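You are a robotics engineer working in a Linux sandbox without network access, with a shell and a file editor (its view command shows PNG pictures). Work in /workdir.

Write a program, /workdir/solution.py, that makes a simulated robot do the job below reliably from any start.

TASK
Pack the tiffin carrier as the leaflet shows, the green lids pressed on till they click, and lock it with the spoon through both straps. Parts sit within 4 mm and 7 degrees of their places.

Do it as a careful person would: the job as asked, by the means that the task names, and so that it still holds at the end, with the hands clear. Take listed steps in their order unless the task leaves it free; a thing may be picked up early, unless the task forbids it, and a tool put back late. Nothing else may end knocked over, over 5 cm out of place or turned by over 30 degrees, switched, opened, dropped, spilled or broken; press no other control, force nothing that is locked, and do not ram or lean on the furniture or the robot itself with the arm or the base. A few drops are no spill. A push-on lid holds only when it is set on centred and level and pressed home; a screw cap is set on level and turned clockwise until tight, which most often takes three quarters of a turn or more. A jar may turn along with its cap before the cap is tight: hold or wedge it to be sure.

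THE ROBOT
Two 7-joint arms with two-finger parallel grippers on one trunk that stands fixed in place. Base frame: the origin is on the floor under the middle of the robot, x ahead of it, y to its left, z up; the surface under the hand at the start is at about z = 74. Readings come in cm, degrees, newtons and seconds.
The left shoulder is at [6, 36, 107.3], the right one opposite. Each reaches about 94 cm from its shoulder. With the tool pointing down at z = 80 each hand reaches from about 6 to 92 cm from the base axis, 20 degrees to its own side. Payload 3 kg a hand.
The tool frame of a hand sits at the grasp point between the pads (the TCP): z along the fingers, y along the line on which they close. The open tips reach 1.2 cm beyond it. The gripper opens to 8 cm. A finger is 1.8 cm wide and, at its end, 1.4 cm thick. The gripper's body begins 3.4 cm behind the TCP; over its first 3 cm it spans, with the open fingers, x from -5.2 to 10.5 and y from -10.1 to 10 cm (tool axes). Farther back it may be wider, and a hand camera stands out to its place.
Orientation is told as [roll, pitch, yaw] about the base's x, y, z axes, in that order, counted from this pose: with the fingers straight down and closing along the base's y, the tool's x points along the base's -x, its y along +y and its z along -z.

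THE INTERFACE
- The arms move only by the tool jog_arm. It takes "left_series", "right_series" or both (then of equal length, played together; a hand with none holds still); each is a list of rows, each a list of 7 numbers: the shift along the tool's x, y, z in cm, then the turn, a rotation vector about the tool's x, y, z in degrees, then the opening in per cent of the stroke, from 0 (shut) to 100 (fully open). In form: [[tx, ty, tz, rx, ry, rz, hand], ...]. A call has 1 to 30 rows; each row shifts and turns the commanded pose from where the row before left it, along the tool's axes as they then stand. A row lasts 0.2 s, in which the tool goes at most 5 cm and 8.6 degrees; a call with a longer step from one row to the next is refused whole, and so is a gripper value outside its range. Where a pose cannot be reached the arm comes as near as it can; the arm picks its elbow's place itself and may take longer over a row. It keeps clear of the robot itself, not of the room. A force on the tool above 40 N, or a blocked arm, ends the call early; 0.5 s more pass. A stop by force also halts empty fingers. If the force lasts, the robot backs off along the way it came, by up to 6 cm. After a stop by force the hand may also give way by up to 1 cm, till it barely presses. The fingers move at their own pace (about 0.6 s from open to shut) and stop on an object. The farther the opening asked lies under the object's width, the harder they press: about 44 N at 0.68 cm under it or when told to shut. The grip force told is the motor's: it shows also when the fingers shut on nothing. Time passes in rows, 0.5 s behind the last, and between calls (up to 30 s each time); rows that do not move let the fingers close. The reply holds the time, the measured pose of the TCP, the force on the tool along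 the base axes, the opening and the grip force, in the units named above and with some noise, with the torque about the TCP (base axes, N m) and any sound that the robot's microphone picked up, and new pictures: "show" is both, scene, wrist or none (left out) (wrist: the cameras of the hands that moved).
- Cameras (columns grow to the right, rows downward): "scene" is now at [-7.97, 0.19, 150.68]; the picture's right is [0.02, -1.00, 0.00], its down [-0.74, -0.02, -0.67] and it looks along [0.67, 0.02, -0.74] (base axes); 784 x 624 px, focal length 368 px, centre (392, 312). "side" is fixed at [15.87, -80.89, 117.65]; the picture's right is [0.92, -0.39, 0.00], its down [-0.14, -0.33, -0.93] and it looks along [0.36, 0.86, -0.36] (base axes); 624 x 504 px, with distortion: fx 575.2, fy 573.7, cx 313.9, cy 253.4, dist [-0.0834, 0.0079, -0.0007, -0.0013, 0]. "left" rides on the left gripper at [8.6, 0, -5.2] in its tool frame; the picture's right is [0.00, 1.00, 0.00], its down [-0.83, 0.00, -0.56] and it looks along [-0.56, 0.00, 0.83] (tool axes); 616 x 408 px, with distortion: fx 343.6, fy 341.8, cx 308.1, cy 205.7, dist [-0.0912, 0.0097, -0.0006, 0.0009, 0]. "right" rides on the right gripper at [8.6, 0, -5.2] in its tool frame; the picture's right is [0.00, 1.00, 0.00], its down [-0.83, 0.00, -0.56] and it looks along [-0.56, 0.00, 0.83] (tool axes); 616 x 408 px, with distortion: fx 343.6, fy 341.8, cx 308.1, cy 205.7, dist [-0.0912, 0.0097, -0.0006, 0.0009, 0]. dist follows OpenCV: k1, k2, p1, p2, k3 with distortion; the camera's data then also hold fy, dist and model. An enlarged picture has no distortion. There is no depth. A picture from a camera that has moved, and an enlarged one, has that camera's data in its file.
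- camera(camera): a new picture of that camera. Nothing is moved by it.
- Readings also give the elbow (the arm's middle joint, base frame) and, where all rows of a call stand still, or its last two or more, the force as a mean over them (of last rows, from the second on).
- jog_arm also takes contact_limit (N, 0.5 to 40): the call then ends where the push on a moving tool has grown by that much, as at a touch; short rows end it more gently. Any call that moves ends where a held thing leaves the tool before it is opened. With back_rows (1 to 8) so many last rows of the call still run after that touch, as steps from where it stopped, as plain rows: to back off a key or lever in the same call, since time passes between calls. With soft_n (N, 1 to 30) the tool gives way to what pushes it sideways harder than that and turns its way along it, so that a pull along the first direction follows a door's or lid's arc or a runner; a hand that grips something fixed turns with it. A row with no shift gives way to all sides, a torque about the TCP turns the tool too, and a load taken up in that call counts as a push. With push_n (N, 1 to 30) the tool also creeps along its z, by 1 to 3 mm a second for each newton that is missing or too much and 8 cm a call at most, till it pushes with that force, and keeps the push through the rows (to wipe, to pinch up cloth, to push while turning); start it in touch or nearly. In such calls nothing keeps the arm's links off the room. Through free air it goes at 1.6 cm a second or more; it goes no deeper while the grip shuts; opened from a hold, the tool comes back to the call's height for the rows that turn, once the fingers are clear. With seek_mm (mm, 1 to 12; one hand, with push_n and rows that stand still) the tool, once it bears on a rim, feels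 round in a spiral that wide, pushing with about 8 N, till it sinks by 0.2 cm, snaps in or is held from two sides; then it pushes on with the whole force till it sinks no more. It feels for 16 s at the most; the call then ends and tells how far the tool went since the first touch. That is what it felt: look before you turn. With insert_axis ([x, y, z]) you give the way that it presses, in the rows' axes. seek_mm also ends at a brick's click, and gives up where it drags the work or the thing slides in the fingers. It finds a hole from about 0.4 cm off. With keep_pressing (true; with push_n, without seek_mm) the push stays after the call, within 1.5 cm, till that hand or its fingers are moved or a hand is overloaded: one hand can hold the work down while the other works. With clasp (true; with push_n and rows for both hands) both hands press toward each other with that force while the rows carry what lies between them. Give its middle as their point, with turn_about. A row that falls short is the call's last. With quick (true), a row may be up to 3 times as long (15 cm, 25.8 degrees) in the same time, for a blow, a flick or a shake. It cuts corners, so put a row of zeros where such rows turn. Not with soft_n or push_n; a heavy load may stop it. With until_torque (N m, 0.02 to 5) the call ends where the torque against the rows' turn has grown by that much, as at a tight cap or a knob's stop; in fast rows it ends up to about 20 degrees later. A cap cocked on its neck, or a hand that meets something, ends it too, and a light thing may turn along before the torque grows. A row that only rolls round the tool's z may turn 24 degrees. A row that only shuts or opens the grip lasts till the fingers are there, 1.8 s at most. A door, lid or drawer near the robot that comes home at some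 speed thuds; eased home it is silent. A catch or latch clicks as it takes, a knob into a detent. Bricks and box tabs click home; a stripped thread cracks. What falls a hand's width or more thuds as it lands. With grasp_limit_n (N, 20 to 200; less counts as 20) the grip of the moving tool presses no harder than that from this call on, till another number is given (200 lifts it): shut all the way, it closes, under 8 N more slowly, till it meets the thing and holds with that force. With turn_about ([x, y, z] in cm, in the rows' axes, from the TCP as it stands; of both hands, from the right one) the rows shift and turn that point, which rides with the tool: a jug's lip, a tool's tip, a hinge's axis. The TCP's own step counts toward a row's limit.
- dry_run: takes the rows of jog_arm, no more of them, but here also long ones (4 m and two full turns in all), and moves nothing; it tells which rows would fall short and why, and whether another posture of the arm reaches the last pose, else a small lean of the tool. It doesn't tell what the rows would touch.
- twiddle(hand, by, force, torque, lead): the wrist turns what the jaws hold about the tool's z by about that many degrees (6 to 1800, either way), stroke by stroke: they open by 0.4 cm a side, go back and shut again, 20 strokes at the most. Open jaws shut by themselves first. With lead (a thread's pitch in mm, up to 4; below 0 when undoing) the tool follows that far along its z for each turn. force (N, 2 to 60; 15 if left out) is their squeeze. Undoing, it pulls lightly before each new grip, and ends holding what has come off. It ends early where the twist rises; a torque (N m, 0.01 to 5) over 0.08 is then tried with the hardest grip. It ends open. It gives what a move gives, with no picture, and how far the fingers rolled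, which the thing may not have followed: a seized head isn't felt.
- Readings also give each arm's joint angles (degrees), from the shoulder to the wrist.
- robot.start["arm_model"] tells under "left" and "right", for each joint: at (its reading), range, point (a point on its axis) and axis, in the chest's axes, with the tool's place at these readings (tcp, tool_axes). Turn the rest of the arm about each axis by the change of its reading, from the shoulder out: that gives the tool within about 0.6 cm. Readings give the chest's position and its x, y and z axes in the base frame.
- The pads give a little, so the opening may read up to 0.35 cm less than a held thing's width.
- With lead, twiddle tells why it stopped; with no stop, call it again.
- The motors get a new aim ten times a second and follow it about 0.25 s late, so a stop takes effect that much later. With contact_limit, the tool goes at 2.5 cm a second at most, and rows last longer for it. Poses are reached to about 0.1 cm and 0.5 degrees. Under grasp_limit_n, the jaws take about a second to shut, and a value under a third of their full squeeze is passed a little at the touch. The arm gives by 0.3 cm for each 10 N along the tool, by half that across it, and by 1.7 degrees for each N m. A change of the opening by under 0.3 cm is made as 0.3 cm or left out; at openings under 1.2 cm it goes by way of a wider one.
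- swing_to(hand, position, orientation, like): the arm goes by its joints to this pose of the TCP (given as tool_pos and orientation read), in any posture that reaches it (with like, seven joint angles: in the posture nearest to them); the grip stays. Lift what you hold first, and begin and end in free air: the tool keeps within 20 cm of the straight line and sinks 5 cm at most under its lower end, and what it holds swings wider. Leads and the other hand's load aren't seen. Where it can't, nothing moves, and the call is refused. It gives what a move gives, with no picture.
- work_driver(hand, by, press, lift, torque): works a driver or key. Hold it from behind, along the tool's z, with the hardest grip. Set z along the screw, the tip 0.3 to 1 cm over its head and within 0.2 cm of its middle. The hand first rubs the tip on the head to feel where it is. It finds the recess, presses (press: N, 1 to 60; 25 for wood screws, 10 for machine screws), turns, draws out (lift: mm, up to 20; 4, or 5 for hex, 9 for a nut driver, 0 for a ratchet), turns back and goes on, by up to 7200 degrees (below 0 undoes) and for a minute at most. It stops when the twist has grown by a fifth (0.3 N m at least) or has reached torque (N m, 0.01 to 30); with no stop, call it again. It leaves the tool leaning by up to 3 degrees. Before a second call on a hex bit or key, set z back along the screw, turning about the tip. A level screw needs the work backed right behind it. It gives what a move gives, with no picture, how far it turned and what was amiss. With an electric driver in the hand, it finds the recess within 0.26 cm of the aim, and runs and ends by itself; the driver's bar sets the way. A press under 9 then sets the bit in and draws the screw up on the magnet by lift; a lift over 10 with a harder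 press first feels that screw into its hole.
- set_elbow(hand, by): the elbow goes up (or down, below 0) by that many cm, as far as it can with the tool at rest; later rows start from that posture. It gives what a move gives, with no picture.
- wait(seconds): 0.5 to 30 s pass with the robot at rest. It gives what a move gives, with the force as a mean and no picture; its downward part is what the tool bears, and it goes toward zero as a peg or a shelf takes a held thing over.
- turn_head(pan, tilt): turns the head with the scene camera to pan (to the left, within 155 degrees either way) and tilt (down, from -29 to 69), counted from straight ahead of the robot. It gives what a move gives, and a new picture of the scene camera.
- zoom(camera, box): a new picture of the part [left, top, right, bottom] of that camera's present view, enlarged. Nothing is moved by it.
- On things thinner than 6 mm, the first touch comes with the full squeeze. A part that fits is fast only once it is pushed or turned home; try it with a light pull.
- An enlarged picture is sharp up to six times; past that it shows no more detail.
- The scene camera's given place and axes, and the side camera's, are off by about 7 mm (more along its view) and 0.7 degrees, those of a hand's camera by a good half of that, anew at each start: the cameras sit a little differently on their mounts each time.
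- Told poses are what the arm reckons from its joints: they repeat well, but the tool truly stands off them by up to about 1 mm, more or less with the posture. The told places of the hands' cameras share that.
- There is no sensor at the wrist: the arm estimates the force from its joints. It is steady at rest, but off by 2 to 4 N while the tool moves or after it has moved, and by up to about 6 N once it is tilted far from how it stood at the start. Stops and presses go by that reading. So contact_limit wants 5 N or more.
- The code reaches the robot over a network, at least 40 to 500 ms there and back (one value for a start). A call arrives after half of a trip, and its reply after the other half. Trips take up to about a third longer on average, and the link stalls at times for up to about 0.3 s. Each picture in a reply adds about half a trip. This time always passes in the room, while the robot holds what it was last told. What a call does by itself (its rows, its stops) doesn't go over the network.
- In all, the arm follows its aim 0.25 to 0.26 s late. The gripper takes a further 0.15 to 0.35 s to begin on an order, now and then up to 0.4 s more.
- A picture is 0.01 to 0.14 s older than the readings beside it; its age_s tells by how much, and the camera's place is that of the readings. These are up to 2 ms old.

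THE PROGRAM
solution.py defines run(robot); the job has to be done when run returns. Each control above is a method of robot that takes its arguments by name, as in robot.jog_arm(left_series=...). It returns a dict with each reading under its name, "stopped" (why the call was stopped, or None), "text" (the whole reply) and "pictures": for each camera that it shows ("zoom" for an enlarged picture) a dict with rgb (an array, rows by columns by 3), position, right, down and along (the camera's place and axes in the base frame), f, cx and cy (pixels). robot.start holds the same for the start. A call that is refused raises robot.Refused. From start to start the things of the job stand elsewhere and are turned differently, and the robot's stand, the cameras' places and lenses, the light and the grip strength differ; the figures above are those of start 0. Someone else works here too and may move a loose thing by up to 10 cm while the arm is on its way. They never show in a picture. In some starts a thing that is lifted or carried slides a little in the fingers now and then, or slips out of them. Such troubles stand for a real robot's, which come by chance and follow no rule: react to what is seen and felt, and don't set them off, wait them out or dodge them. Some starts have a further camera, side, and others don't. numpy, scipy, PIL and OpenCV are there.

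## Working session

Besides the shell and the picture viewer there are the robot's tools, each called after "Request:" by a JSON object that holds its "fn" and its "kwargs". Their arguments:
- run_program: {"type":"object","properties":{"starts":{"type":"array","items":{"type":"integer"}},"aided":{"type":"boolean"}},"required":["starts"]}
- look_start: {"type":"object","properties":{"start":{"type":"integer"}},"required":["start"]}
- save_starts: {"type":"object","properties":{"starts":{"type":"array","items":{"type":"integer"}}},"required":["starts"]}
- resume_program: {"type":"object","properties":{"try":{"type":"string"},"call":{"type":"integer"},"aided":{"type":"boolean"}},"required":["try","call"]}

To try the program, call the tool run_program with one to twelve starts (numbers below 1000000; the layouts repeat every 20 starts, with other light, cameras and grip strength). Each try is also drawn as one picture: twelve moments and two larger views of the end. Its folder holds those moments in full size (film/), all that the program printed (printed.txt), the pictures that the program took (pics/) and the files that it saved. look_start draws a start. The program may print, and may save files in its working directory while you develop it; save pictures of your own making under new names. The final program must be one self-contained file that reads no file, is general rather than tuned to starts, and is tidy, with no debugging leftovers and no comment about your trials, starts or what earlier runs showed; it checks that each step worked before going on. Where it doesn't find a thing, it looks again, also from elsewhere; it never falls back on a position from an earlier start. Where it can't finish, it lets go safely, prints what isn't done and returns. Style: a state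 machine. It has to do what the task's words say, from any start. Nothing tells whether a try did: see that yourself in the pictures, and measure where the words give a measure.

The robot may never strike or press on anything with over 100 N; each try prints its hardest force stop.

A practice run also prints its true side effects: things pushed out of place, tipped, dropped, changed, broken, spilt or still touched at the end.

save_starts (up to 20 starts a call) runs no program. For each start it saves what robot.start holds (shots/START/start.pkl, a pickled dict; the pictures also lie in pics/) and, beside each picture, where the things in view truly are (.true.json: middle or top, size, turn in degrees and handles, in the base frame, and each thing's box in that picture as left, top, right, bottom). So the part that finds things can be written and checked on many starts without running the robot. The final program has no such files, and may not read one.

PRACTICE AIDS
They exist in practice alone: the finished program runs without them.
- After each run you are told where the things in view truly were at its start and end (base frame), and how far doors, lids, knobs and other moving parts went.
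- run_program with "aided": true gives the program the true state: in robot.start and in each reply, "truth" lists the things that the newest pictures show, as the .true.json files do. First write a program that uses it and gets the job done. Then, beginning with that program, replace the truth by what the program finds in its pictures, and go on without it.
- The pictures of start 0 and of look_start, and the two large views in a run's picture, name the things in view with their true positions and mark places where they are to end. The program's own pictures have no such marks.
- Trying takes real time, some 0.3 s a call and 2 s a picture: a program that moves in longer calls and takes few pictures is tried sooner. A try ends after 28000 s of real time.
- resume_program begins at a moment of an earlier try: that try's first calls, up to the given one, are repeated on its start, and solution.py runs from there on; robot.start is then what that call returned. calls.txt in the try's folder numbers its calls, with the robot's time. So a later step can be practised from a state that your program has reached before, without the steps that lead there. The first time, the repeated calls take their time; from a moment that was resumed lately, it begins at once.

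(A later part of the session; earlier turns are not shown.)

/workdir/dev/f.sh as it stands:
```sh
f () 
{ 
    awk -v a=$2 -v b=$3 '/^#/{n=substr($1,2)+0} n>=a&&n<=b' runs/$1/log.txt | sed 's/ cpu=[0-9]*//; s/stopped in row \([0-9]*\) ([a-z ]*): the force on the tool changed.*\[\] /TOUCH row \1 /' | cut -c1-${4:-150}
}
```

Request:
{"fn": "run_program", "kwargs": {"starts": [64,65,66,67,68,69,70,71,78,83]}}

```text
start 64: the program ran to its end; ended at 1119 s after 572 calls; force stops 0; side effects: none; picture: runs/031_start64/film.png
truly, at the start (base frame, cm): tiffin carrier frame middle [67.5, 0.6, 83.3], turned -91.0 degrees; rice tin middle [51.3, 20.1, 77.0], turned -93.0 degrees; small inner plate middle [69.1, -34.7, 75.2], turned -92.0 degrees; empty tiffin tin middle [52.0, 36.4, 77.0], turned -93.0 degrees; empty tiffin tin middle [67.0, 18.3, 77.0], turned -21.0 degrees; tiffin lid middle [69.8, 36.8, 75.6], turned -168.0 degrees; tiffin handle middle [72.2, -20.1, 77.3], turned 71.0 degrees; long locking spoon middle [48.7, -25.3, 75.7], turned -92.0 degrees; chutney pot middle [56.1, -14.4, 75.7], turned -92.0 degrees; small white idli middle [59.0, -29.2, 75.5], turned -83.0 degrees; chutney pot middle [55.9, -21.9, 75.7], turned -92.0 degrees; small white idli middle [56.8, -36.9, 75.5], turned -92.0 degrees; green pot lid middle [63.9, -14.7, 74.9], turned -92.0 degrees; green pot lid middle [63.7, -22.2, 74.9], turned -92.0 degrees; tin tray middle [59.4, 27.9, 74.7], turned -93.0 degrees; lunch tray middle [60.2, -25.6, 74.9], turned -92.0 degrees
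truly, at the end (base frame, cm): tiffin carrier frame middle [67.5, 0.6, 83.3], turned -92.0 degrees; rice tin middle [67.5, 0.5, 77.0], turned -93.0 degrees; small inner plate middle [67.5, 0.6, 78.0], turned 116.0 degrees; empty tiffin tin middle [67.5, 0.6, 81.6], turned 88.0 degrees; empty tiffin tin middle [67.5, 0.7, 86.2], turned 87.0 degrees; tiffin lid middle [67.5, 0.7, 89.4], turned 129.0 degrees; tiffin handle middle [67.6, 0.7, 93.7], turned 87.0 degrees; long locking spoon middle [67.6, -1.5, 91.1], turned -92.0 degrees; chutney pot middle [67.6, 3.0, 80.9], turned -79.0 degrees; small white idli middle [67.7, 3.3, 85.3], turned 139.0 degrees; chutney pot middle [67.3, -2.0, 80.9], turned -170.0 degrees; small white idli middle [67.5, -1.9, 85.3], turned -93.0 degrees; green pot lid middle [67.3, -2.0, 82.2], turned 55.0 degrees; green pot lid middle [67.6, 3.0, 82.2], turned 43.0 degrees
The carrier is packed and locked.
t=1119 cpu=112 calls=572

start 65: the program ran to its end; ended at 1155 s after 619 calls; force stops 0; side effects: none; picture: runs/031_start65/film.png
truly, at the start (base frame, cm): tiffin carrier frame middle [46.8, -14.8, 83.3], turned 135.0 degrees; rice tin middle [42.0, 4.1, 77.0], turned -90.0 degrees; small inner plate middle [59.0, -49.5, 75.2], turned -90.0 degrees; empty tiffin tin middle [42.0, 20.5, 77.0], turned -90.0 degrees; empty tiffin tin middle [57.6, 4.1, 77.0], turned -90.0 degrees; tiffin lid middle [59.4, 22.7, 75.6], turned 2.0 degrees; tiffin handle middle [60.8, -33.9, 77.3], turned -90.0 degrees; long locking spoon middle [38.3, -40.8, 75.7], turned -90.0 degrees; chutney pot middle [45.3, -29.7, 75.7], turned -90.0 degrees; small white idli middle [46.8, -44.7, 75.5], turned -90.0 degrees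; chutney pot middle [45.3, -37.2, 75.7], turned -90.0 degrees; small white idli middle [46.8, -52.2, 75.5], turned -90.0 degrees; green pot lid middle [53.1, -29.7, 74.9], turned -90.0 degrees; green pot lid middle [54.8, -39.0, 74.9], turned 171.0 degrees; lunch tray middle [49.8, -40.7, 74.9], turned -90.0 degrees; tin tray middle [49.8, 12.3, 74.7], turned -90.0 degrees
truly, at the end (base frame, cm): tiffin carrier frame middle [46.7, -14.8, 83.3], turned 134.0 degrees; rice tin middle [46.8, -14.8, 77.0], turned -46.0 degrees; small inner plate middle [46.9, -14.8, 78.0], turned 179.0 degrees; empty tiffin tin middle [46.7, -14.8, 86.2], turned -45.0 degrees; empty tiffin tin middle [46.8, -14.8, 81.6], turned 134.0 degrees; tiffin lid middle [46.7, -14.9, 89.4], turned -75.0 degrees; tiffin handle middle [46.6, -14.8, 93.7], turned -46.0 degrees; long locking spoon middle [48.3, -16.5, 91.1], turned -46.0 degrees; chutney pot middle [48.5, -16.6, 80.9], turned -61.0 degrees; small white idli middle [48.4, -16.6, 85.3], turned -16.0 degrees; chutney pot middle [45.1, -13.1, 80.9], turned -106.0 degrees; small white idli middle [45.0, -13.1, 85.3], turned 134.0 degrees; green pot lid middle [48.5, -16.6, 82.2], turned -61.0 degrees; green pot lid middle [45.1, -13.1, 82.3], turned -54.0 degrees; yellow t-shirt middle [55.4, 61.7, 76.8], its own corners (two of the hem, then the upper outer ends) [[53.1, 56.6, 74.1], [47.6, 66.8, 74.2], [47.2, 66.1, 74.2], [60.1, 59.3, 74.1]], the middle of its top edge [61.2, 66.5, 74.5], 19% lying open; lunch tray middle [49.8, -40.7, 74.9], turned -90.0 degrees
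search rice tin #44; search tiffin lid #488; The carrier is packed and locked.
t=1155 cpu=122 calls=619

start 66: the program ran to its end; ended at 1171 s after 624 calls; force stops 0; side effects: none; picture: runs/031_start66/film.png
truly, at the start (base frame, cm): tiffin carrier frame middle [53.8, -10.6, 83.3], turned 19.0 degrees; rice tin middle [37.4, 10.2, 77.0], turned -93.0 degrees; small inner plate middle [54.0, -44.5, 75.2], turned -90.0 degrees; empty tiffin tin middle [38.3, 26.5, 77.0], turned -93.0 degrees; empty tiffin tin middle [53.0, 9.3, 77.0], turned -93.0 degrees; tiffin lid middle [53.8, 25.7, 75.6], turned -93.0 degrees; tiffin handle middle [55.8, -28.9, 77.3], turned -90.0 degrees; long locking spoon middle [33.3, -35.8, 75.7], turned -90.0 degrees; chutney pot middle [40.3, -24.7, 75.7], turned -90.0 degrees; small white idli middle [41.8, -39.7, 75.5], turned -90.0 degrees; chutney pot middle [40.3, -32.2, 75.7], turned -90.0 degrees; small white idli middle [41.8, -47.2, 75.5], turned -90.0 degrees; green pot lid middle [48.1, -24.7, 74.9], turned -90.0 degrees; green pot lid middle [48.1, -32.2, 74.9], turned -90.0 degrees; lunch tray middle [44.8, -35.7, 74.9], turned -90.0 degrees; tin tray middle [45.6, 17.9, 74.7], turned -93.0 degrees
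truly, at the end (base frame, cm): tiffin carrier frame middle [55.0, -10.1, 83.3], turned 21.0 degrees; rice tin middle [55.1, -10.1, 77.0], turned 20.0 degrees; small inner plate middle [55.2, -10.0, 78.0], turned -131.0 degrees; empty tiffin tin middle [55.0, -10.0, 86.2], turned 21.0 degrees; empty tiffin tin middle [55.0, -10.0, 81.6], turned -159.0 degrees; tiffin lid middle [55.0, -10.0, 89.4], turned -88.0 degrees; tiffin handle middle [55.1, -9.9, 93.7], turned -159.0 degrees; long locking spoon middle [52.7, -10.9, 91.1], turned -160.0 degrees; chutney pot middle [57.5, -9.1, 80.9], turned 6.0 degrees; small white idli middle [52.7, -10.9, 85.3], turned -115.0 degrees; chutney pot middle [52.8, -10.9, 80.9], turned -41.0 degrees; small white idli middle [57.3, -9.2, 85.3], turned -160.0 degrees; green pot lid middle [57.5, -9.2, 82.3], turned 5.0 degrees; green pot lid middle [52.8, -10.9, 82.3], turned 51.0 degrees; yellow t-shirt middle [50.4, 66.7, 76.8], its own corners (two of the hem, then the upper outer ends) [[48.1, 61.6, 74.1], [42.6, 71.8, 74.2], [42.2, 71.1, 74.2], [55.1, 64.3, 74.1]], the middle of its top edge [56.2, 71.5, 74.5], 19% lying open; lunch tray middle [44.8, -35.7, 74.9], turned -90.0 degrees
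rescue; set_aside spoon #534; The spoon did not go home.
The carrier is packed and locked.
t=1171 cpu=120 calls=624

start 67: the program ran to its end; ended at 1207 s after 582 calls; force stops 0; side effects: none; picture: runs/031_start67/film.png
truly, at the start (base frame, cm): tiffin carrier frame middle [64.3, -4.4, 83.3], turned -7.0 degrees; rice tin middle [51.5, 17.2, 77.0], turned -94.0 degrees; small inner plate middle [67.5, -39.0, 75.2], turned -94.0 degrees; empty tiffin tin middle [52.5, 33.6, 77.0], turned -94.0 degrees; empty tiffin tin middle [66.6, 14.1, 77.0], turned -67.0 degrees; tiffin lid middle [68.1, 32.6, 75.6], turned -94.0 degrees; tiffin handle middle [70.5, -23.5, 77.3], turned -94.0 degrees; long locking spoon middle [47.5, -28.8, 75.7], turned -94.0 degrees; chutney pot middle [55.3, -18.2, 75.7], turned -94.0 degrees; small white idli middle [81.5, -38.2, 75.1], turned 1.0 degrees; chutney pot middle [55.9, -30.5, 75.7], turned 25.0 degrees; small white idli middle [55.1, -40.7, 75.5], turned -94.0 degrees; green pot lid middle [63.1, -18.8, 74.9], turned -94.0 degrees; green pot lid middle [62.5, -26.3, 74.9], turned -94.0 degrees; tin tray middle [59.8, 24.9, 74.7], turned -94.0 degrees; lunch tray middle [59.0, -29.5, 74.9], turned -94.0 degrees
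truly, at the end (base frame, cm): tiffin carrier frame middle [64.4, -4.4, 83.3], turned -7.0 degrees; rice tin middle [64.4, -4.4, 77.0], turned 173.0 degrees; small inner plate middle [64.5, -4.4, 78.0], turned -161.0 degrees; empty tiffin tin middle [64.4, -4.5, 81.6], turned -8.0 degrees; empty tiffin tin middle [64.3, -4.4, 86.2], turned 173.0 degrees; tiffin lid middle [64.3, -4.3, 89.4], turned -130.0 degrees; tiffin handle middle [64.3, -4.5, 93.7], turned 173.0 degrees; long locking spoon middle [62.1, -4.3, 91.1], turned 173.0 degrees; chutney pot middle [61.9, -4.0, 80.9], turned 153.0 degrees; small white idli middle [61.8, -4.2, 85.3], turned 174.0 degrees; chutney pot middle [66.8, -4.9, 80.9], turned 137.0 degrees; small white idli middle [66.8, -4.8, 85.3], turned -12.0 degrees; green pot lid middle [66.8, -4.9, 82.2], turned -28.0 degrees; green pot lid middle [62.0, -4.1, 82.3], turned 78.0 degrees
The carrier is packed and locked.
t=1207 cpu=112 calls=582

start 68: the program ran to its end; ended at 1128 s after 576 calls; force stops 1, the hardest at 41 N; side effects: none; picture: runs/031_start68/film.png
truly, at the start (base frame, cm): tiffin carrier frame middle [62.3, -6.0, 83.3], turned 21.0 degrees; rice tin middle [52.2, 14.0, 77.0], turned -92.0 degrees; small inner plate middle [69.0, -44.5, 75.2], turned -90.0 degrees; empty tiffin tin middle [52.9, 30.4, 77.0], turned -92.0 degrees; empty tiffin tin middle [67.7, 13.3, 77.0], turned -92.0 degrees; tiffin lid middle [68.9, 28.1, 75.6], turned 6.0 degrees; tiffin handle middle [70.8, -28.9, 77.3], turned -90.0 degrees; long locking spoon middle [48.3, -35.8, 75.7], turned -90.0 degrees; chutney pot middle [55.3, -24.7, 75.7], turned -90.0 degrees; small white idli middle [56.8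, -39.7, 75.5], turned -90.0 degrees; chutney pot middle [80.7, -40.8, 75.3], turned 10.0 degrees; small white idli middle [56.8, -47.2, 75.5], turned -90.0 degrees; green pot lid middle [63.1, -24.7, 74.9], turned -90.0 degrees; green pot lid middle [63.1, -32.2, 74.9], turned -90.0 degrees; tin tray middle [60.3, 21.8, 74.7], turned -92.0 degrees; lunch tray middle [59.8, -35.7, 74.9], turned -90.0 degrees
truly, at the end (base frame, cm): tiffin carrier frame middle [62.3, -6.1, 83.3], turned 20.0 degrees; rice tin middle [62.4, -6.0, 77.0], turned -160.0 degrees; small inner plate middle [62.3, -6.0, 78.0], turned -130.0 degrees; empty tiffin tin middle [62.3, -6.1, 86.2], turned 20.0 degrees; empty tiffin tin middle [62.4, -6.1, 81.6], turned -160.0 degrees; tiffin lid middle [62.4, -6.0, 89.4], turned 41.0 degrees; tiffin handle middle [62.4, -6.1, 93.7], turned -160.0 degrees; long locking spoon middle [60.2, -6.9, 91.1], turned -160.0 degrees; chutney pot middle [64.7, -5.4, 80.9], turned 8.0 degrees; small white idli middle [59.8, -7.0, 85.3], turned -130.0 degrees; chutney pot middle [60.0, -6.9, 80.9], turned -164.0 degrees; small white idli middle [64.7, -5.3, 85.3], turned 19.0 degrees; green pot lid middle [60.0, -6.9, 82.2], turned -174.0 degrees; green pot lid middle [64.7, -5.4, 82.2], turned -39.0 degrees
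search empty tin #333; The carrier is packed and locked.
t=1128 cpu=110 calls=576

start 69: the program ran to its end; ended at 1286 s after 642 calls; force stops 0; side effects: none; picture: runs/031_start69/film.png
truly, at the start (base frame, cm): tiffin carrier frame middle [63.1, -1.7, 83.3], turned 2.0 degrees; rice tin middle [46.4, 16.6, 77.0], turned -85.0 degrees; small inner plate middle [64.0, -39.5, 75.2], turned -90.0 degrees; empty tiffin tin middle [44.9, 33.0, 77.0], turned -85.0 degrees; empty tiffin tin middle [61.9, 18.0, 77.0], turned -85.0 degrees; tiffin lid middle [62.8, 33.6, 75.6], turned 22.0 degrees; tiffin handle middle [65.8, -23.9, 77.3], turned -90.0 degrees; long locking spoon middle [43.3, -30.8, 75.7], turned -90.0 degrees; chutney pot middle [50.3, -19.7, 75.7], turned -90.0 degrees; small white idli middle [76.0, -33.1, 75.1], turned -121.0 degrees; chutney pot middle [50.3, -27.2, 75.7], turned -90.0 degrees; small white idli middle [51.8, -42.2, 75.5], turned -90.0 degrees; green pot lid middle [58.1, -19.7, 74.9], turned -90.0 degrees; green pot lid middle [58.1, -27.2, 74.9], turned -90.0 degrees; lunch tray middle [54.8, -30.7, 74.9], turned -90.0 degrees; tin tray middle [53.4, 25.5, 74.7], turned -85.0 degrees
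truly, at the end (base frame, cm): tiffin carrier frame middle [63.7, -1.5, 83.3], turned 2.0 degrees; rice tin middle [63.7, -1.5, 77.0], turned 3.0 degrees; small inner plate middle [63.7, -1.5, 78.0], turned -143.0 degrees; empty tiffin tin middle [63.7, -1.5, 86.2], turned -178.0 degrees; empty tiffin tin middle [63.6, -1.6, 81.6], turned -178.0 degrees; tiffin lid middle [63.6, -1.4, 89.4], turned -20.0 degrees; tiffin handle middle [63.7, -1.4, 93.7], turned -178.0 degrees; long locking spoon middle [61.5, -1.6, 91.1], turned -178.0 degrees; chutney pot middle [66.0, -1.5, 80.9], turned -18.0 degrees; small white idli middle [66.3, -1.4, 85.3], turned 105.0 degrees; chutney pot middle [60.9, -1.7, 80.9], turned -58.0 degrees; small white idli middle [61.1, -1.7, 85.3], turned -178.0 degrees; green pot lid middle [66.0, -1.5, 82.2], turned -10.0 degrees; green pot lid middle [60.9, -1.7, 82.2], turned 103.0 degrees; yellow t-shirt middle [60.4, 71.7, 76.8], its own corners (two of the hem, then the upper outer ends) [[58.1, 66.6, 74.1], [52.6, 76.8, 74.2], [52.2, 76.1, 74.2], [65.1, 69.3, 74.1]], the middle of its top edge [66.2, 76.5, 74.5], 19% lying open
The handle did not go home.
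The handle did not go home.
The handle did not go home.
The spoon did not go home.
slide spoon #632; The carrier is packed and locked.
t=1286 cpu=132 calls=642

start 70: the program ran to its end; ended at 1228 s after 571 calls; force stops 0; side effects: none; picture: runs/031_start70/film.png
truly, at the start (base frame, cm): tiffin carrier frame middle [50.5, -4.5, 83.3], turned -108.0 degrees; rice tin middle [37.0, 14.1, 77.0], turned -90.0 degrees; small inner plate middle [54.0, -39.5, 75.2], turned -90.0 degrees; empty tiffin tin middle [37.0, 30.5, 77.0], turned -90.0 degrees; empty tiffin tin middle [51.8, 17.2, 77.0], turned -94.0 degrees; tiffin lid middle [53.3, 32.9, 75.6], turned 110.0 degrees; tiffin handle middle [55.8, -23.9, 77.3], turned -90.0 degrees; long locking spoon middle [33.3, -30.8, 75.7], turned -90.0 degrees; chutney pot middle [40.3, -19.7, 75.7], turned -90.0 degrees; small white idli middle [41.8, -34.7, 75.5], turned -90.0 degrees; chutney pot middle [40.5, -25.6, 75.7], turned -171.0 degrees; small white idli middle [41.8, -42.2, 75.5], turned -90.0 degrees; green pot lid middle [48.1, -19.7, 74.9], turned -90.0 degrees; green pot lid middle [48.1, -27.2, 74.9], turned -90.0 degrees; lunch tray middle [44.8, -30.7, 74.9], turned -90.0 degrees; tiffin leaflet middle [76.5, -5.0, 87.3], turned -95.0 degrees
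truly, at the end (base frame, cm): tiffin carrier frame middle [50.4, -4.4, 83.3], turned -107.0 degrees; rice tin middle [50.4, -4.3, 77.0], turned -107.0 degrees; small inner plate middle [50.4, -4.2, 78.0], turned -77.0 degrees; empty tiffin tin middle [50.4, -4.3, 86.2], turned -107.0 degrees; empty tiffin tin middle [50.4, -4.2, 81.6], turned -107.0 degrees; tiffin lid middle [50.4, -4.4, 89.4], turned -132.0 degrees; tiffin handle middle [50.5, -4.3, 93.7], turned -107.0 degrees; long locking spoon middle [49.7, -6.5, 91.1], turned -107.0 degrees; chutney pot middle [51.3, -1.8, 80.9], turned -120.0 degrees; small white idli middle [51.2, -1.8, 85.3], turned 43.0 degrees; chutney pot middle [49.6, -6.6, 80.9], turned -69.0 degrees; small white idli middle [49.7, -6.8, 85.3], turned 73.0 degrees; green pot lid middle [51.3, -1.8, 82.3], turned -169.0 degrees; green pot lid middle [49.6, -6.6, 82.3], turned 88.0 degrees; yellow t-shirt middle [50.4, 71.7, 76.8], its own corners (two of the hem, then the upper outer ends) [[48.1, 66.6, 74.1], [42.6, 76.8, 74.2], [42.2, 76.1, 74.2], [55.1, 69.3, 74.1]], the middle of its top edge [56.2, 76.5, 74.5], 19% lying open
The carrier is packed and locked.
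t=1228 cpu=105 calls=571

start 71: the program ran to its end; ended at 1226 s after 594 calls; force stops 0; side effects: none; picture: runs/031_start71/film.png
truly, at the start (base frame, cm): tiffin carrier frame middle [62.7, -3.0, 83.3], turned -162.0 degrees; rice tin middle [47.0, 14.1, 77.0], turned -90.0 degrees; small inner plate middle [65.4, -39.3, 75.2], turned -150.0 degrees; empty tiffin tin middle [47.0, 30.5, 77.0], turned -90.0 degrees; empty tiffin tin middle [62.6, 14.1, 77.0], turned -90.0 degrees; tiffin lid middle [60.4, 32.9, 75.6], turned -2.0 degrees; tiffin handle middle [65.8, -23.9, 77.3], turned -90.0 degrees; long locking spoon middle [43.3, -30.8, 75.7], turned -90.0 degrees; chutney pot middle [50.3, -19.7, 75.7], turned -90.0 degrees; small white idli middle [50.3, -35.1, 75.5], turned 11.0 degrees; chutney pot middle [50.3, -27.2, 75.7], turned -90.0 degrees; small white idli middle [51.8, -42.2, 75.5], turned -90.0 degrees; green pot lid middle [58.1, -19.7, 74.9], turned -90.0 degrees; green pot lid middle [58.1, -27.2, 74.9], turned -90.0 degrees; lunch tray middle [54.8, -30.7, 74.9], turned -90.0 degrees; tin tray middle [54.8, 22.3, 74.7], turned -90.0 degrees
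truly, at the end (base frame, cm): tiffin carrier frame middle [62.7, -3.0, 83.3], turned -166.0 degrees; rice tin middle [62.7, -3.1, 77.0], turned -166.0 degrees; small inner plate middle [62.8, -3.0, 78.0], turned -74.0 degrees; empty tiffin tin middle [62.7, -3.0, 86.2], turned 14.0 degrees; empty tiffin tin middle [62.7, -3.0, 81.6], turned -166.0 degrees; tiffin lid middle [62.7, -3.1, 89.4], turned -33.0 degrees; tiffin handle middle [62.8, -3.0, 93.7], turned -166.0 degrees; long locking spoon middle [60.6, -3.6, 91.1], turned -166.0 degrees; chutney pot middle [60.3, -3.5, 80.9], turned 179.0 degrees; small white idli middle [65.1, -2.3, 85.3], turned 145.0 degrees; chutney pot middle [65.0, -2.5, 80.9], turned 129.0 degrees; small white idli middle [60.3, -3.6, 85.3], turned -166.0 degrees; green pot lid middle [60.3, -3.5, 82.3], turned -180.0 degrees; green pot lid middle [65.0, -2.5, 82.2], turned -59.0 degrees; yellow t-shirt middle [60.4, 71.7, 76.8], its own corners (two of the hem, then the upper outer ends) [[58.1, 66.6, 74.1], [52.6, 76.8, 74.2], [52.2, 76.1, 74.2], [65.1, 69.3, 74.1]], the middle of its top edge [66.2, 76.5, 74.5], 19% lying open
The carrier is packed and locked.
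t=1226 cpu=116 calls=594

start 78: the program ran to its end; ended at 1080 s after 567 calls; force stops 0; side effects: none; picture: runs/031_start78/film.png
truly, at the start (base frame, cm): tiffin carrier frame middle [67.6, -8.5, 83.3], turned 8.0 degrees; rice tin middle [51.8, 8.9, 77.0], turned -90.0 degrees; small inner plate middle [69.0, -44.5, 75.2], turned -90.0 degrees; empty tiffin tin middle [51.9, 25.3, 77.0], turned -90.0 degrees; empty tiffin tin middle [67.4, 8.7, 77.0], turned -90.0 degrees; tiffin lid middle [65.2, 25.3, 75.6], turned 94.0 degrees; tiffin handle middle [70.8, -28.9, 77.3], turned -90.0 degrees; long locking spoon middle [48.3, -35.8, 75.7], turned -90.0 degrees; chutney pot middle [55.3, -24.7, 75.7], turned -90.0 degrees; small white idli middle [56.8, -39.7, 75.5], turned -90.0 degrees; chutney pot middle [55.3, -32.2, 75.7], turned -90.0 degrees; small white idli middle [56.8, -47.2, 75.5], turned -90.0 degrees; green pot lid middle [63.1, -24.7, 74.9], turned -90.0 degrees; green pot lid middle [63.1, -32.2, 74.9], turned -90.0 degrees; lunch tray middle [59.8, -35.7, 74.9], turned -90.0 degrees; tin tray middle [59.6, 17.0, 74.7], turned -90.0 degrees
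truly, at the end (base frame, cm): tiffin carrier frame middle [67.6, -8.5, 83.3], turned 7.0 degrees; rice tin middle [67.6, -8.4, 77.0], turned -173.0 degrees; small inner plate middle [67.7, -8.4, 78.0], turned 38.0 degrees; empty tiffin tin middle [67.5, -8.5, 86.2], turned 7.0 degrees; empty tiffin tin middle [67.5, -8.5, 81.6], turned -173.0 degrees; tiffin lid middle [67.6, -8.4, 89.4], turned 86.0 degrees; tiffin handle middle [67.5, -8.5, 93.7], turned -173.0 degrees; long locking spoon middle [65.3, -8.7, 91.1], turned -173.0 degrees; chutney pot middle [69.9, -8.2, 80.9], turned 171.0 degrees; small white idli middle [65.0, -8.8, 85.3], turned -143.0 degrees; chutney pot middle [65.0, -8.6, 80.9], turned -54.0 degrees; small white idli middle [70.0, -8.3, 85.3], turned 7.0 degrees; green pot lid middle [65.0, -8.6, 82.2], turned 174.0 degrees; green pot lid middle [69.9, -8.2, 82.2], turned -53.0 degrees
The carrier is packed and locked.
t=1080 cpu=115 calls=567

start 83: the program ran to its end; ended at 1055 s after 594 calls; force stops 0; side effects: none; picture: runs/031_start83/film.png
truly, at the start (base frame, cm): tiffin carrier frame middle [50.1, -17.9, 83.3], turned 94.0 degrees; rice tin middle [36.5, 2.4, 77.0], turned -93.0 degrees; small inner plate middle [54.0, -54.5, 75.2], turned -90.0 degrees; empty tiffin tin middle [37.3, 18.8, 77.0], turned -93.0 degrees; empty tiffin tin middle [52.1, 1.6, 77.0], turned -93.0 degrees; tiffin lid middle [52.8, 18.0, 75.6], turned -93.0 degrees; tiffin handle middle [57.3, -39.7, 77.3], turned -103.0 degrees; long locking spoon middle [33.3, -45.8, 75.7], turned -90.0 degrees; chutney pot middle [40.3, -34.7, 75.7], turned -90.0 degrees; small white idli middle [44.0, -50.6, 75.5], turned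 -179.0 degrees; chutney pot middle [40.3, -42.2, 75.7], turned -90.0 degrees; small white idli middle [41.8, -57.2, 75.5], turned -90.0 degrees; green pot lid middle [48.1, -34.7, 74.9], turned -90.0 degrees; green pot lid middle [48.7, -43.2, 74.9], turned -70.0 degrees; tiffin leaflet middle [74.4, -21.1, 87.3], turned -86.0 degrees; lunch tray middle [44.8, -45.7, 74.9], turned -90.0 degrees
truly, at the end (base frame, cm): tiffin carrier frame middle [50.1, -17.9, 83.3], turned 97.0 degrees; rice tin middle [50.1, -17.9, 77.0], turned -83.0 degrees; small inner plate middle [50.0, -17.9, 78.0], turned -52.0 degrees; empty tiffin tin middle [50.2, -17.9, 86.2], turned -83.0 degrees; empty tiffin tin middle [50.1, -17.9, 81.6], turned -83.0 degrees; tiffin lid middle [50.1, -18.0, 89.4], turned -41.0 degrees; tiffin handle middle [50.1, -18.0, 93.7], turned -83.0 degrees; long locking spoon middle [50.3, -20.0, 91.1], turned -84.0 degrees; chutney pot middle [50.3, -20.4, 80.9], turned -9.0 degrees; small white idli middle [50.5, -20.5, 85.3], turned -128.0 degrees; chutney pot middle [49.7, -15.4, 80.9], turned -114.0 degrees; small white idli middle [49.9, -15.5, 85.3], turned -83.0 degrees; green pot lid middle [50.3, -20.4, 82.3], turned 47.0 degrees; green pot lid middle [49.7, -15.4, 82.2], turned -34.0 degrees; yellow t-shirt middle [50.4, 56.7, 76.8], its own corners (two of the hem, then the upper outer ends) [[48.1, 51.6, 74.1], [42.6, 61.8, 74.2], [42.2, 61.1, 74.2], [55.1, 54.3, 74.1]], the middle of its top edge [56.2, 61.5, 74.5], 19% lying open; lunch tray middle [44.8, -45.7, 74.9], turned -90.0 degrees
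search rice tin #45; The rice tin slipped out of the hand.
search rice tin #70; The carrier is packed and locked.
t=1055 cpu=114 calls=594
```

```bash
cd /workdir; source dev/f.sh; f 031_start66 548 624 140 | grep -v "^   grip"; echo; f 031_start69 500 642 140 | grep -v "^   grip"
```

```text
#549 t=1045 GRASP spoon
   feel -0.06 miss 0.06 F [1.0, -1.1, -0.1]
#553 t=1053 LIFT spoon
#554 t=1056 CARRY spoon
   loc p106l carrier L0.52 q0.52 n567 d [0.31,-0.06,-0.02] -0.3  
#557 t=1065 ALIGN spoon
#559 t=1070 AIM_SPOON spoon
   free ['p107R', 'p108l'] spoon L0.59 d [-0.29,-0.02,0.3] [-1.4,-7.1,-0.2] 
#565 t=1077 AIM_SPOON spoon
   free ['p109R', 'p110l'] spoon L0.67 d [-0.12,0.06,-0.13] [4.2,-1.5,-0.6] 
   free ['p111R', 'p112l'] spoon L0.69 d [-0.12,0.03,0.04] [1.0,-0.0,-0.3] 
   free ['p113R', 'p114l'] spoon L0.68 d [-0.09,0.01,-0.0] [0.2,-0.1,-0.1] 
#582 t=1097 THREAD spoon
   feel -0.04 miss 0.06 F [-1.9, -1.1, -1.4]
#585 t=1102 UNJAM spoon
#586 t=1104 ALIGN spoon
#586 t=1104 AIM_SPOON spoon
   free ['p116R', 'p117l'] spoon L0.73 d [-0.0,-0.05,-0.11] [-0.7,-0.2,0.2] 
#593 t=1113 CARRY spoon
   loc p118l carrier L0.55 q0.55 n500 d [1.39,0.08,-0.01] 0.4  
#596 t=1118 ALIGN spoon
#598 t=1123 AIM_SPOON spoon
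   free ['p119R', 'p120l'] spoon L0.71 d [-0.14,-0.03,-0.0] [-0.1,-0.1,-0.1] 
#607 t=1134 THREAD spoon
   feel 0.01 miss 0.07 F [1.1, -1.0, -0.1]
   feel 0.01 miss 0.05 F [0.2, -1.6, 1.1]
   feel 0.07 miss 0.07 F [1.2, -3.2, 2.2]
#614 t=1149 RELEASE spoon
#618 t=1158 INSPECT spoon
   loc p123l carrier L0.55 q0.55 n657 d [0.3,0.04,0.01] 0.9  
   loc p124l carrier L0.47 q0.47 n709 d [-0.19,0.1,-0.01] -0.5  
   free ['p123l', 'p124l'] spoon L0.73 d [-0.12,0.1,-0.13] [0.2,-0.1,-0.6] 
#623 t=1166 CHOOSE 
#623 t=1166 FINISH 

#505 t=1024 LOWER handle
   feel -0.07 miss 0.08 F [-0.1, 0.2, -2.2]
     #507 jog_arm TOUCH row 7 F [0.7, -0.6, -0.4] [63.36, -1.58, 96.25]
     #508 jog_arm TOUCH row 4 F [0.9, -1.6, 0.7] [63.29, -1.56, 96.18]
   feel 0.39 miss 0.39 F [0.9, -1.6, 0.7]
#508 t=1030 UNJAM handle
#509 t=1032 ALIGN handle
   free ['p98r'] handle L0.51 d [0.05,-0.08,0.02] [-1.1,-1.2,-0.0] 
   loc p98r carrier L0.39 q0.39 n492 d [-0.03,0.05,-0.0] -0.6  
#515 t=1042 LOWER handle
   feel 0.03 miss 0.10 F [1.1, -3.7, -2.3]
     #517 jog_arm TOUCH row 7 F [-0.8, -0.8, -2.3] [63.27, -1.49, 96.33]
     #518 jog_arm TOUCH row 4 F [-0.3, -3.0, -3.0] [63.37, -1.49, 96.22]
   feel 0.45 miss 0.46 F [-0.3, -3.0, -3.0]
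#518 t=1048 UNJAM handle
#519 t=1050 ALIGN handle
   free ['p99r'] handle L0.54 d [0.1,-0.05,-0.08] [-0.6,-0.6,0.7] 
   loc p99r carrier L0.40 q0.40 n481 d [0.04,-0.0,0.0] 0.4  
#526 t=1061 LOWER handle
   feel -0.03 miss 0.06 F [-0.5, -2.6, -1.4]
     #528 jog_arm TOUCH row 8 F [-2.1, -2.4, -0.9] [63.41, -1.53, 96.29]
     #529 jog_arm TOUCH row 4 F [-2.1, -1.0, -2.8] [63.46, -1.53, 96.29]
   feel 0.44 miss 0.44 F [-2.1, -1.0, -2.8]
#529 t=1068 UNJAM handle
#530 t=1070 ALIGN handle
   free ['p100r'] handle L0.53 d [0.01,0.03,0.01] [-0.1,-0.1,0.2] 
   loc p100r carrier L0.39 q0.39 n468 d [-0.01,0.02,-0.0] 0.7  
#537 t=1080 LOWER handle
     #538 jog_arm TOUCH row 5 F [0.6, -2.7, 1.2] [63.14, -1.53, 98.16]
   feel 0.06 miss 0.07 F [2.7, 0.4, -0.5]
     #540 jog_arm TOUCH row 8 F [2.2, -1.5, 0.4] [63.07, -1.58, 96.13]
   feel 0.29 miss 0.30 F [2.2, -1.5, 0.4]
#540 t=1087 RELEASE handle
#543 t=1093 INSPECT handle
   loc p101r carrier L0.47 q0.47 n512 d [0.03,0.0,0.02] -0.0  
   loc p102r carrier L0.50 q0.50 n562 d [-0.2,-0.05,-0.0] -0.5  
   free ['p101r', 'p102r'] handle L0.56 d [0.04,-0.16,0.02] [0.3,-0.8,-0.5] 
#548 t=1100 CHOOSE spoon
   plan right cost 2.9  lean -18 [43.2,-38.5,75.3] yaw 90 place [-9.7,0.0,16.78] 0
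#548 t=1100 APPROACH spoon
   loc p103r spoon L0.91 q0.91 n232 d [0.11,-0.09,0.0] 0.0  
   loc p104r spoon L0.92 q0.92 n424 d [-0.01,0.03,0.0] -0.0  
#554 t=1113 GRASP spoon
   feel -0.05 miss 0.06 F [-0.8, -1.6, -0.5]
#560 t=1125 LIFT spoon
#561 t=1127 CARRY spoon
   travel miss 0.15 [37.0,7.0,103.0] [-10.0,-12.0,66.0,134.0,-6.0,40.0,57.0]
   loc p105r carrier L0.55 q0.55 n516 d [-0.03,0.06,-0.01] -0.2  
#565 t=1136 ALIGN spoon
   travel miss 0.10 [37.0,-3.0,92.0] [-21.0,-10.0,70.0,153.0,-12.0,18.0,58.0]
#567 t=1141 AIM_SPOON spoon
   free ['p106L', 'p107r'] spoon L0.62 d [-0.51,-0.07,0.1] [-1.4,-0.1,0.4] 
   free ['p108L', 'p109r'] spoon L0.60 d [-0.07,-0.05,0.09] [-1.1,0.4,0.1] 
   free ['p110L', 'p111r'] spoon L0.61 d [0.07,-0.0,0.01] [-0.2,0.1,-0.2] 
#580 t=1161 THREAD spoon
   feel -0.08 miss 0.10 F [-0.1, -2.1, -0.1]
     #585 jog_arm TOUCH row 4 F [-0.3, -2.6, 0.1] [51.51, -2.03, 91.67]
     #586 jog_arm TOUCH row 5 F [-0.9, -3.4, 0.4] [51.87, -1.95, 91.67]
   feel 0.21 miss 0.21 F [-2.5, -1.2, 2.1]
#588 t=1177 UNJAM spoon
#589 t=1184 ALIGN spoon
#589 t=1184 AIM_SPOON spoon
   free ['p114L', 'p115r'] spoon L0.58 d [0.28,0.11,-0.38] [4.9,-1.8,-0.3] 
   free ['p116L', 'p117r'] spoon L0.65 d [-0.64,-0.06,0.33] [-3.8,1.3,0.1] 
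   free ['p118L', 'p119r'] spoon L0.64 d [-0.56,-0.01,0.0] [0.2,-0.1,0.1] 
#607 t=1207 THREAD spoon
   feel -0.07 miss 0.07 F [0.1, -2.1, 0.0]
   feel 0.04 miss 0.08 F [-1.2, -1.9, 1.0]
   feel -0.01 miss 0.04 F [1.7, 0.1, 0.5]
#614 t=1223 RELEASE spoon
#618 t=1232 INSPECT spoon
   loc p122r carrier L0.43 q0.43 n713 d [0.71,0.11,-0.02] 0.1  
   loc p123r carrier L0.46 q0.46 n746 d [-0.07,-0.15,0.02] 0.2  
   free ['p122r', 'p123r'] spoon L0.64 d [-0.58,0.02,-0.12] [-3.2,-0.6,-1.0] 
#623 t=1241 CHOOSE spoon
   plan left cost 0.2  lean -18 [53.5,-2.0,90.6] yaw 2 place [-9.7,0.0,16.78] 0
#626 t=1252 GRASP spoon
   feel -0.03 miss 0.06 F [2.2, 0.3, 0.4]
#632 t=1264 LIFT spoon
#632 t=1264 SLIDE spoon
   feel 0.02 miss 0.02 F [2.4, 0.5, 0.5]
#633 t=1266 RELEASE spoon
#636 t=1273 INSPECT spoon
   loc p124l carrier L0.41 q0.41 n718 d [-0.03,-0.08,0.06] -0.1  
   loc p125l carrier L0.40 q0.40 n755 d [0.06,0.12,-0.03] -0.2  
   free ['p124l', 'p125l'] spoon L0.54 d [-0.13,0.04,-0.02] [-0.9,0.2,-1.3] 
#641 t=1281 CHOOSE 
#641 t=1281 FINISH 
```

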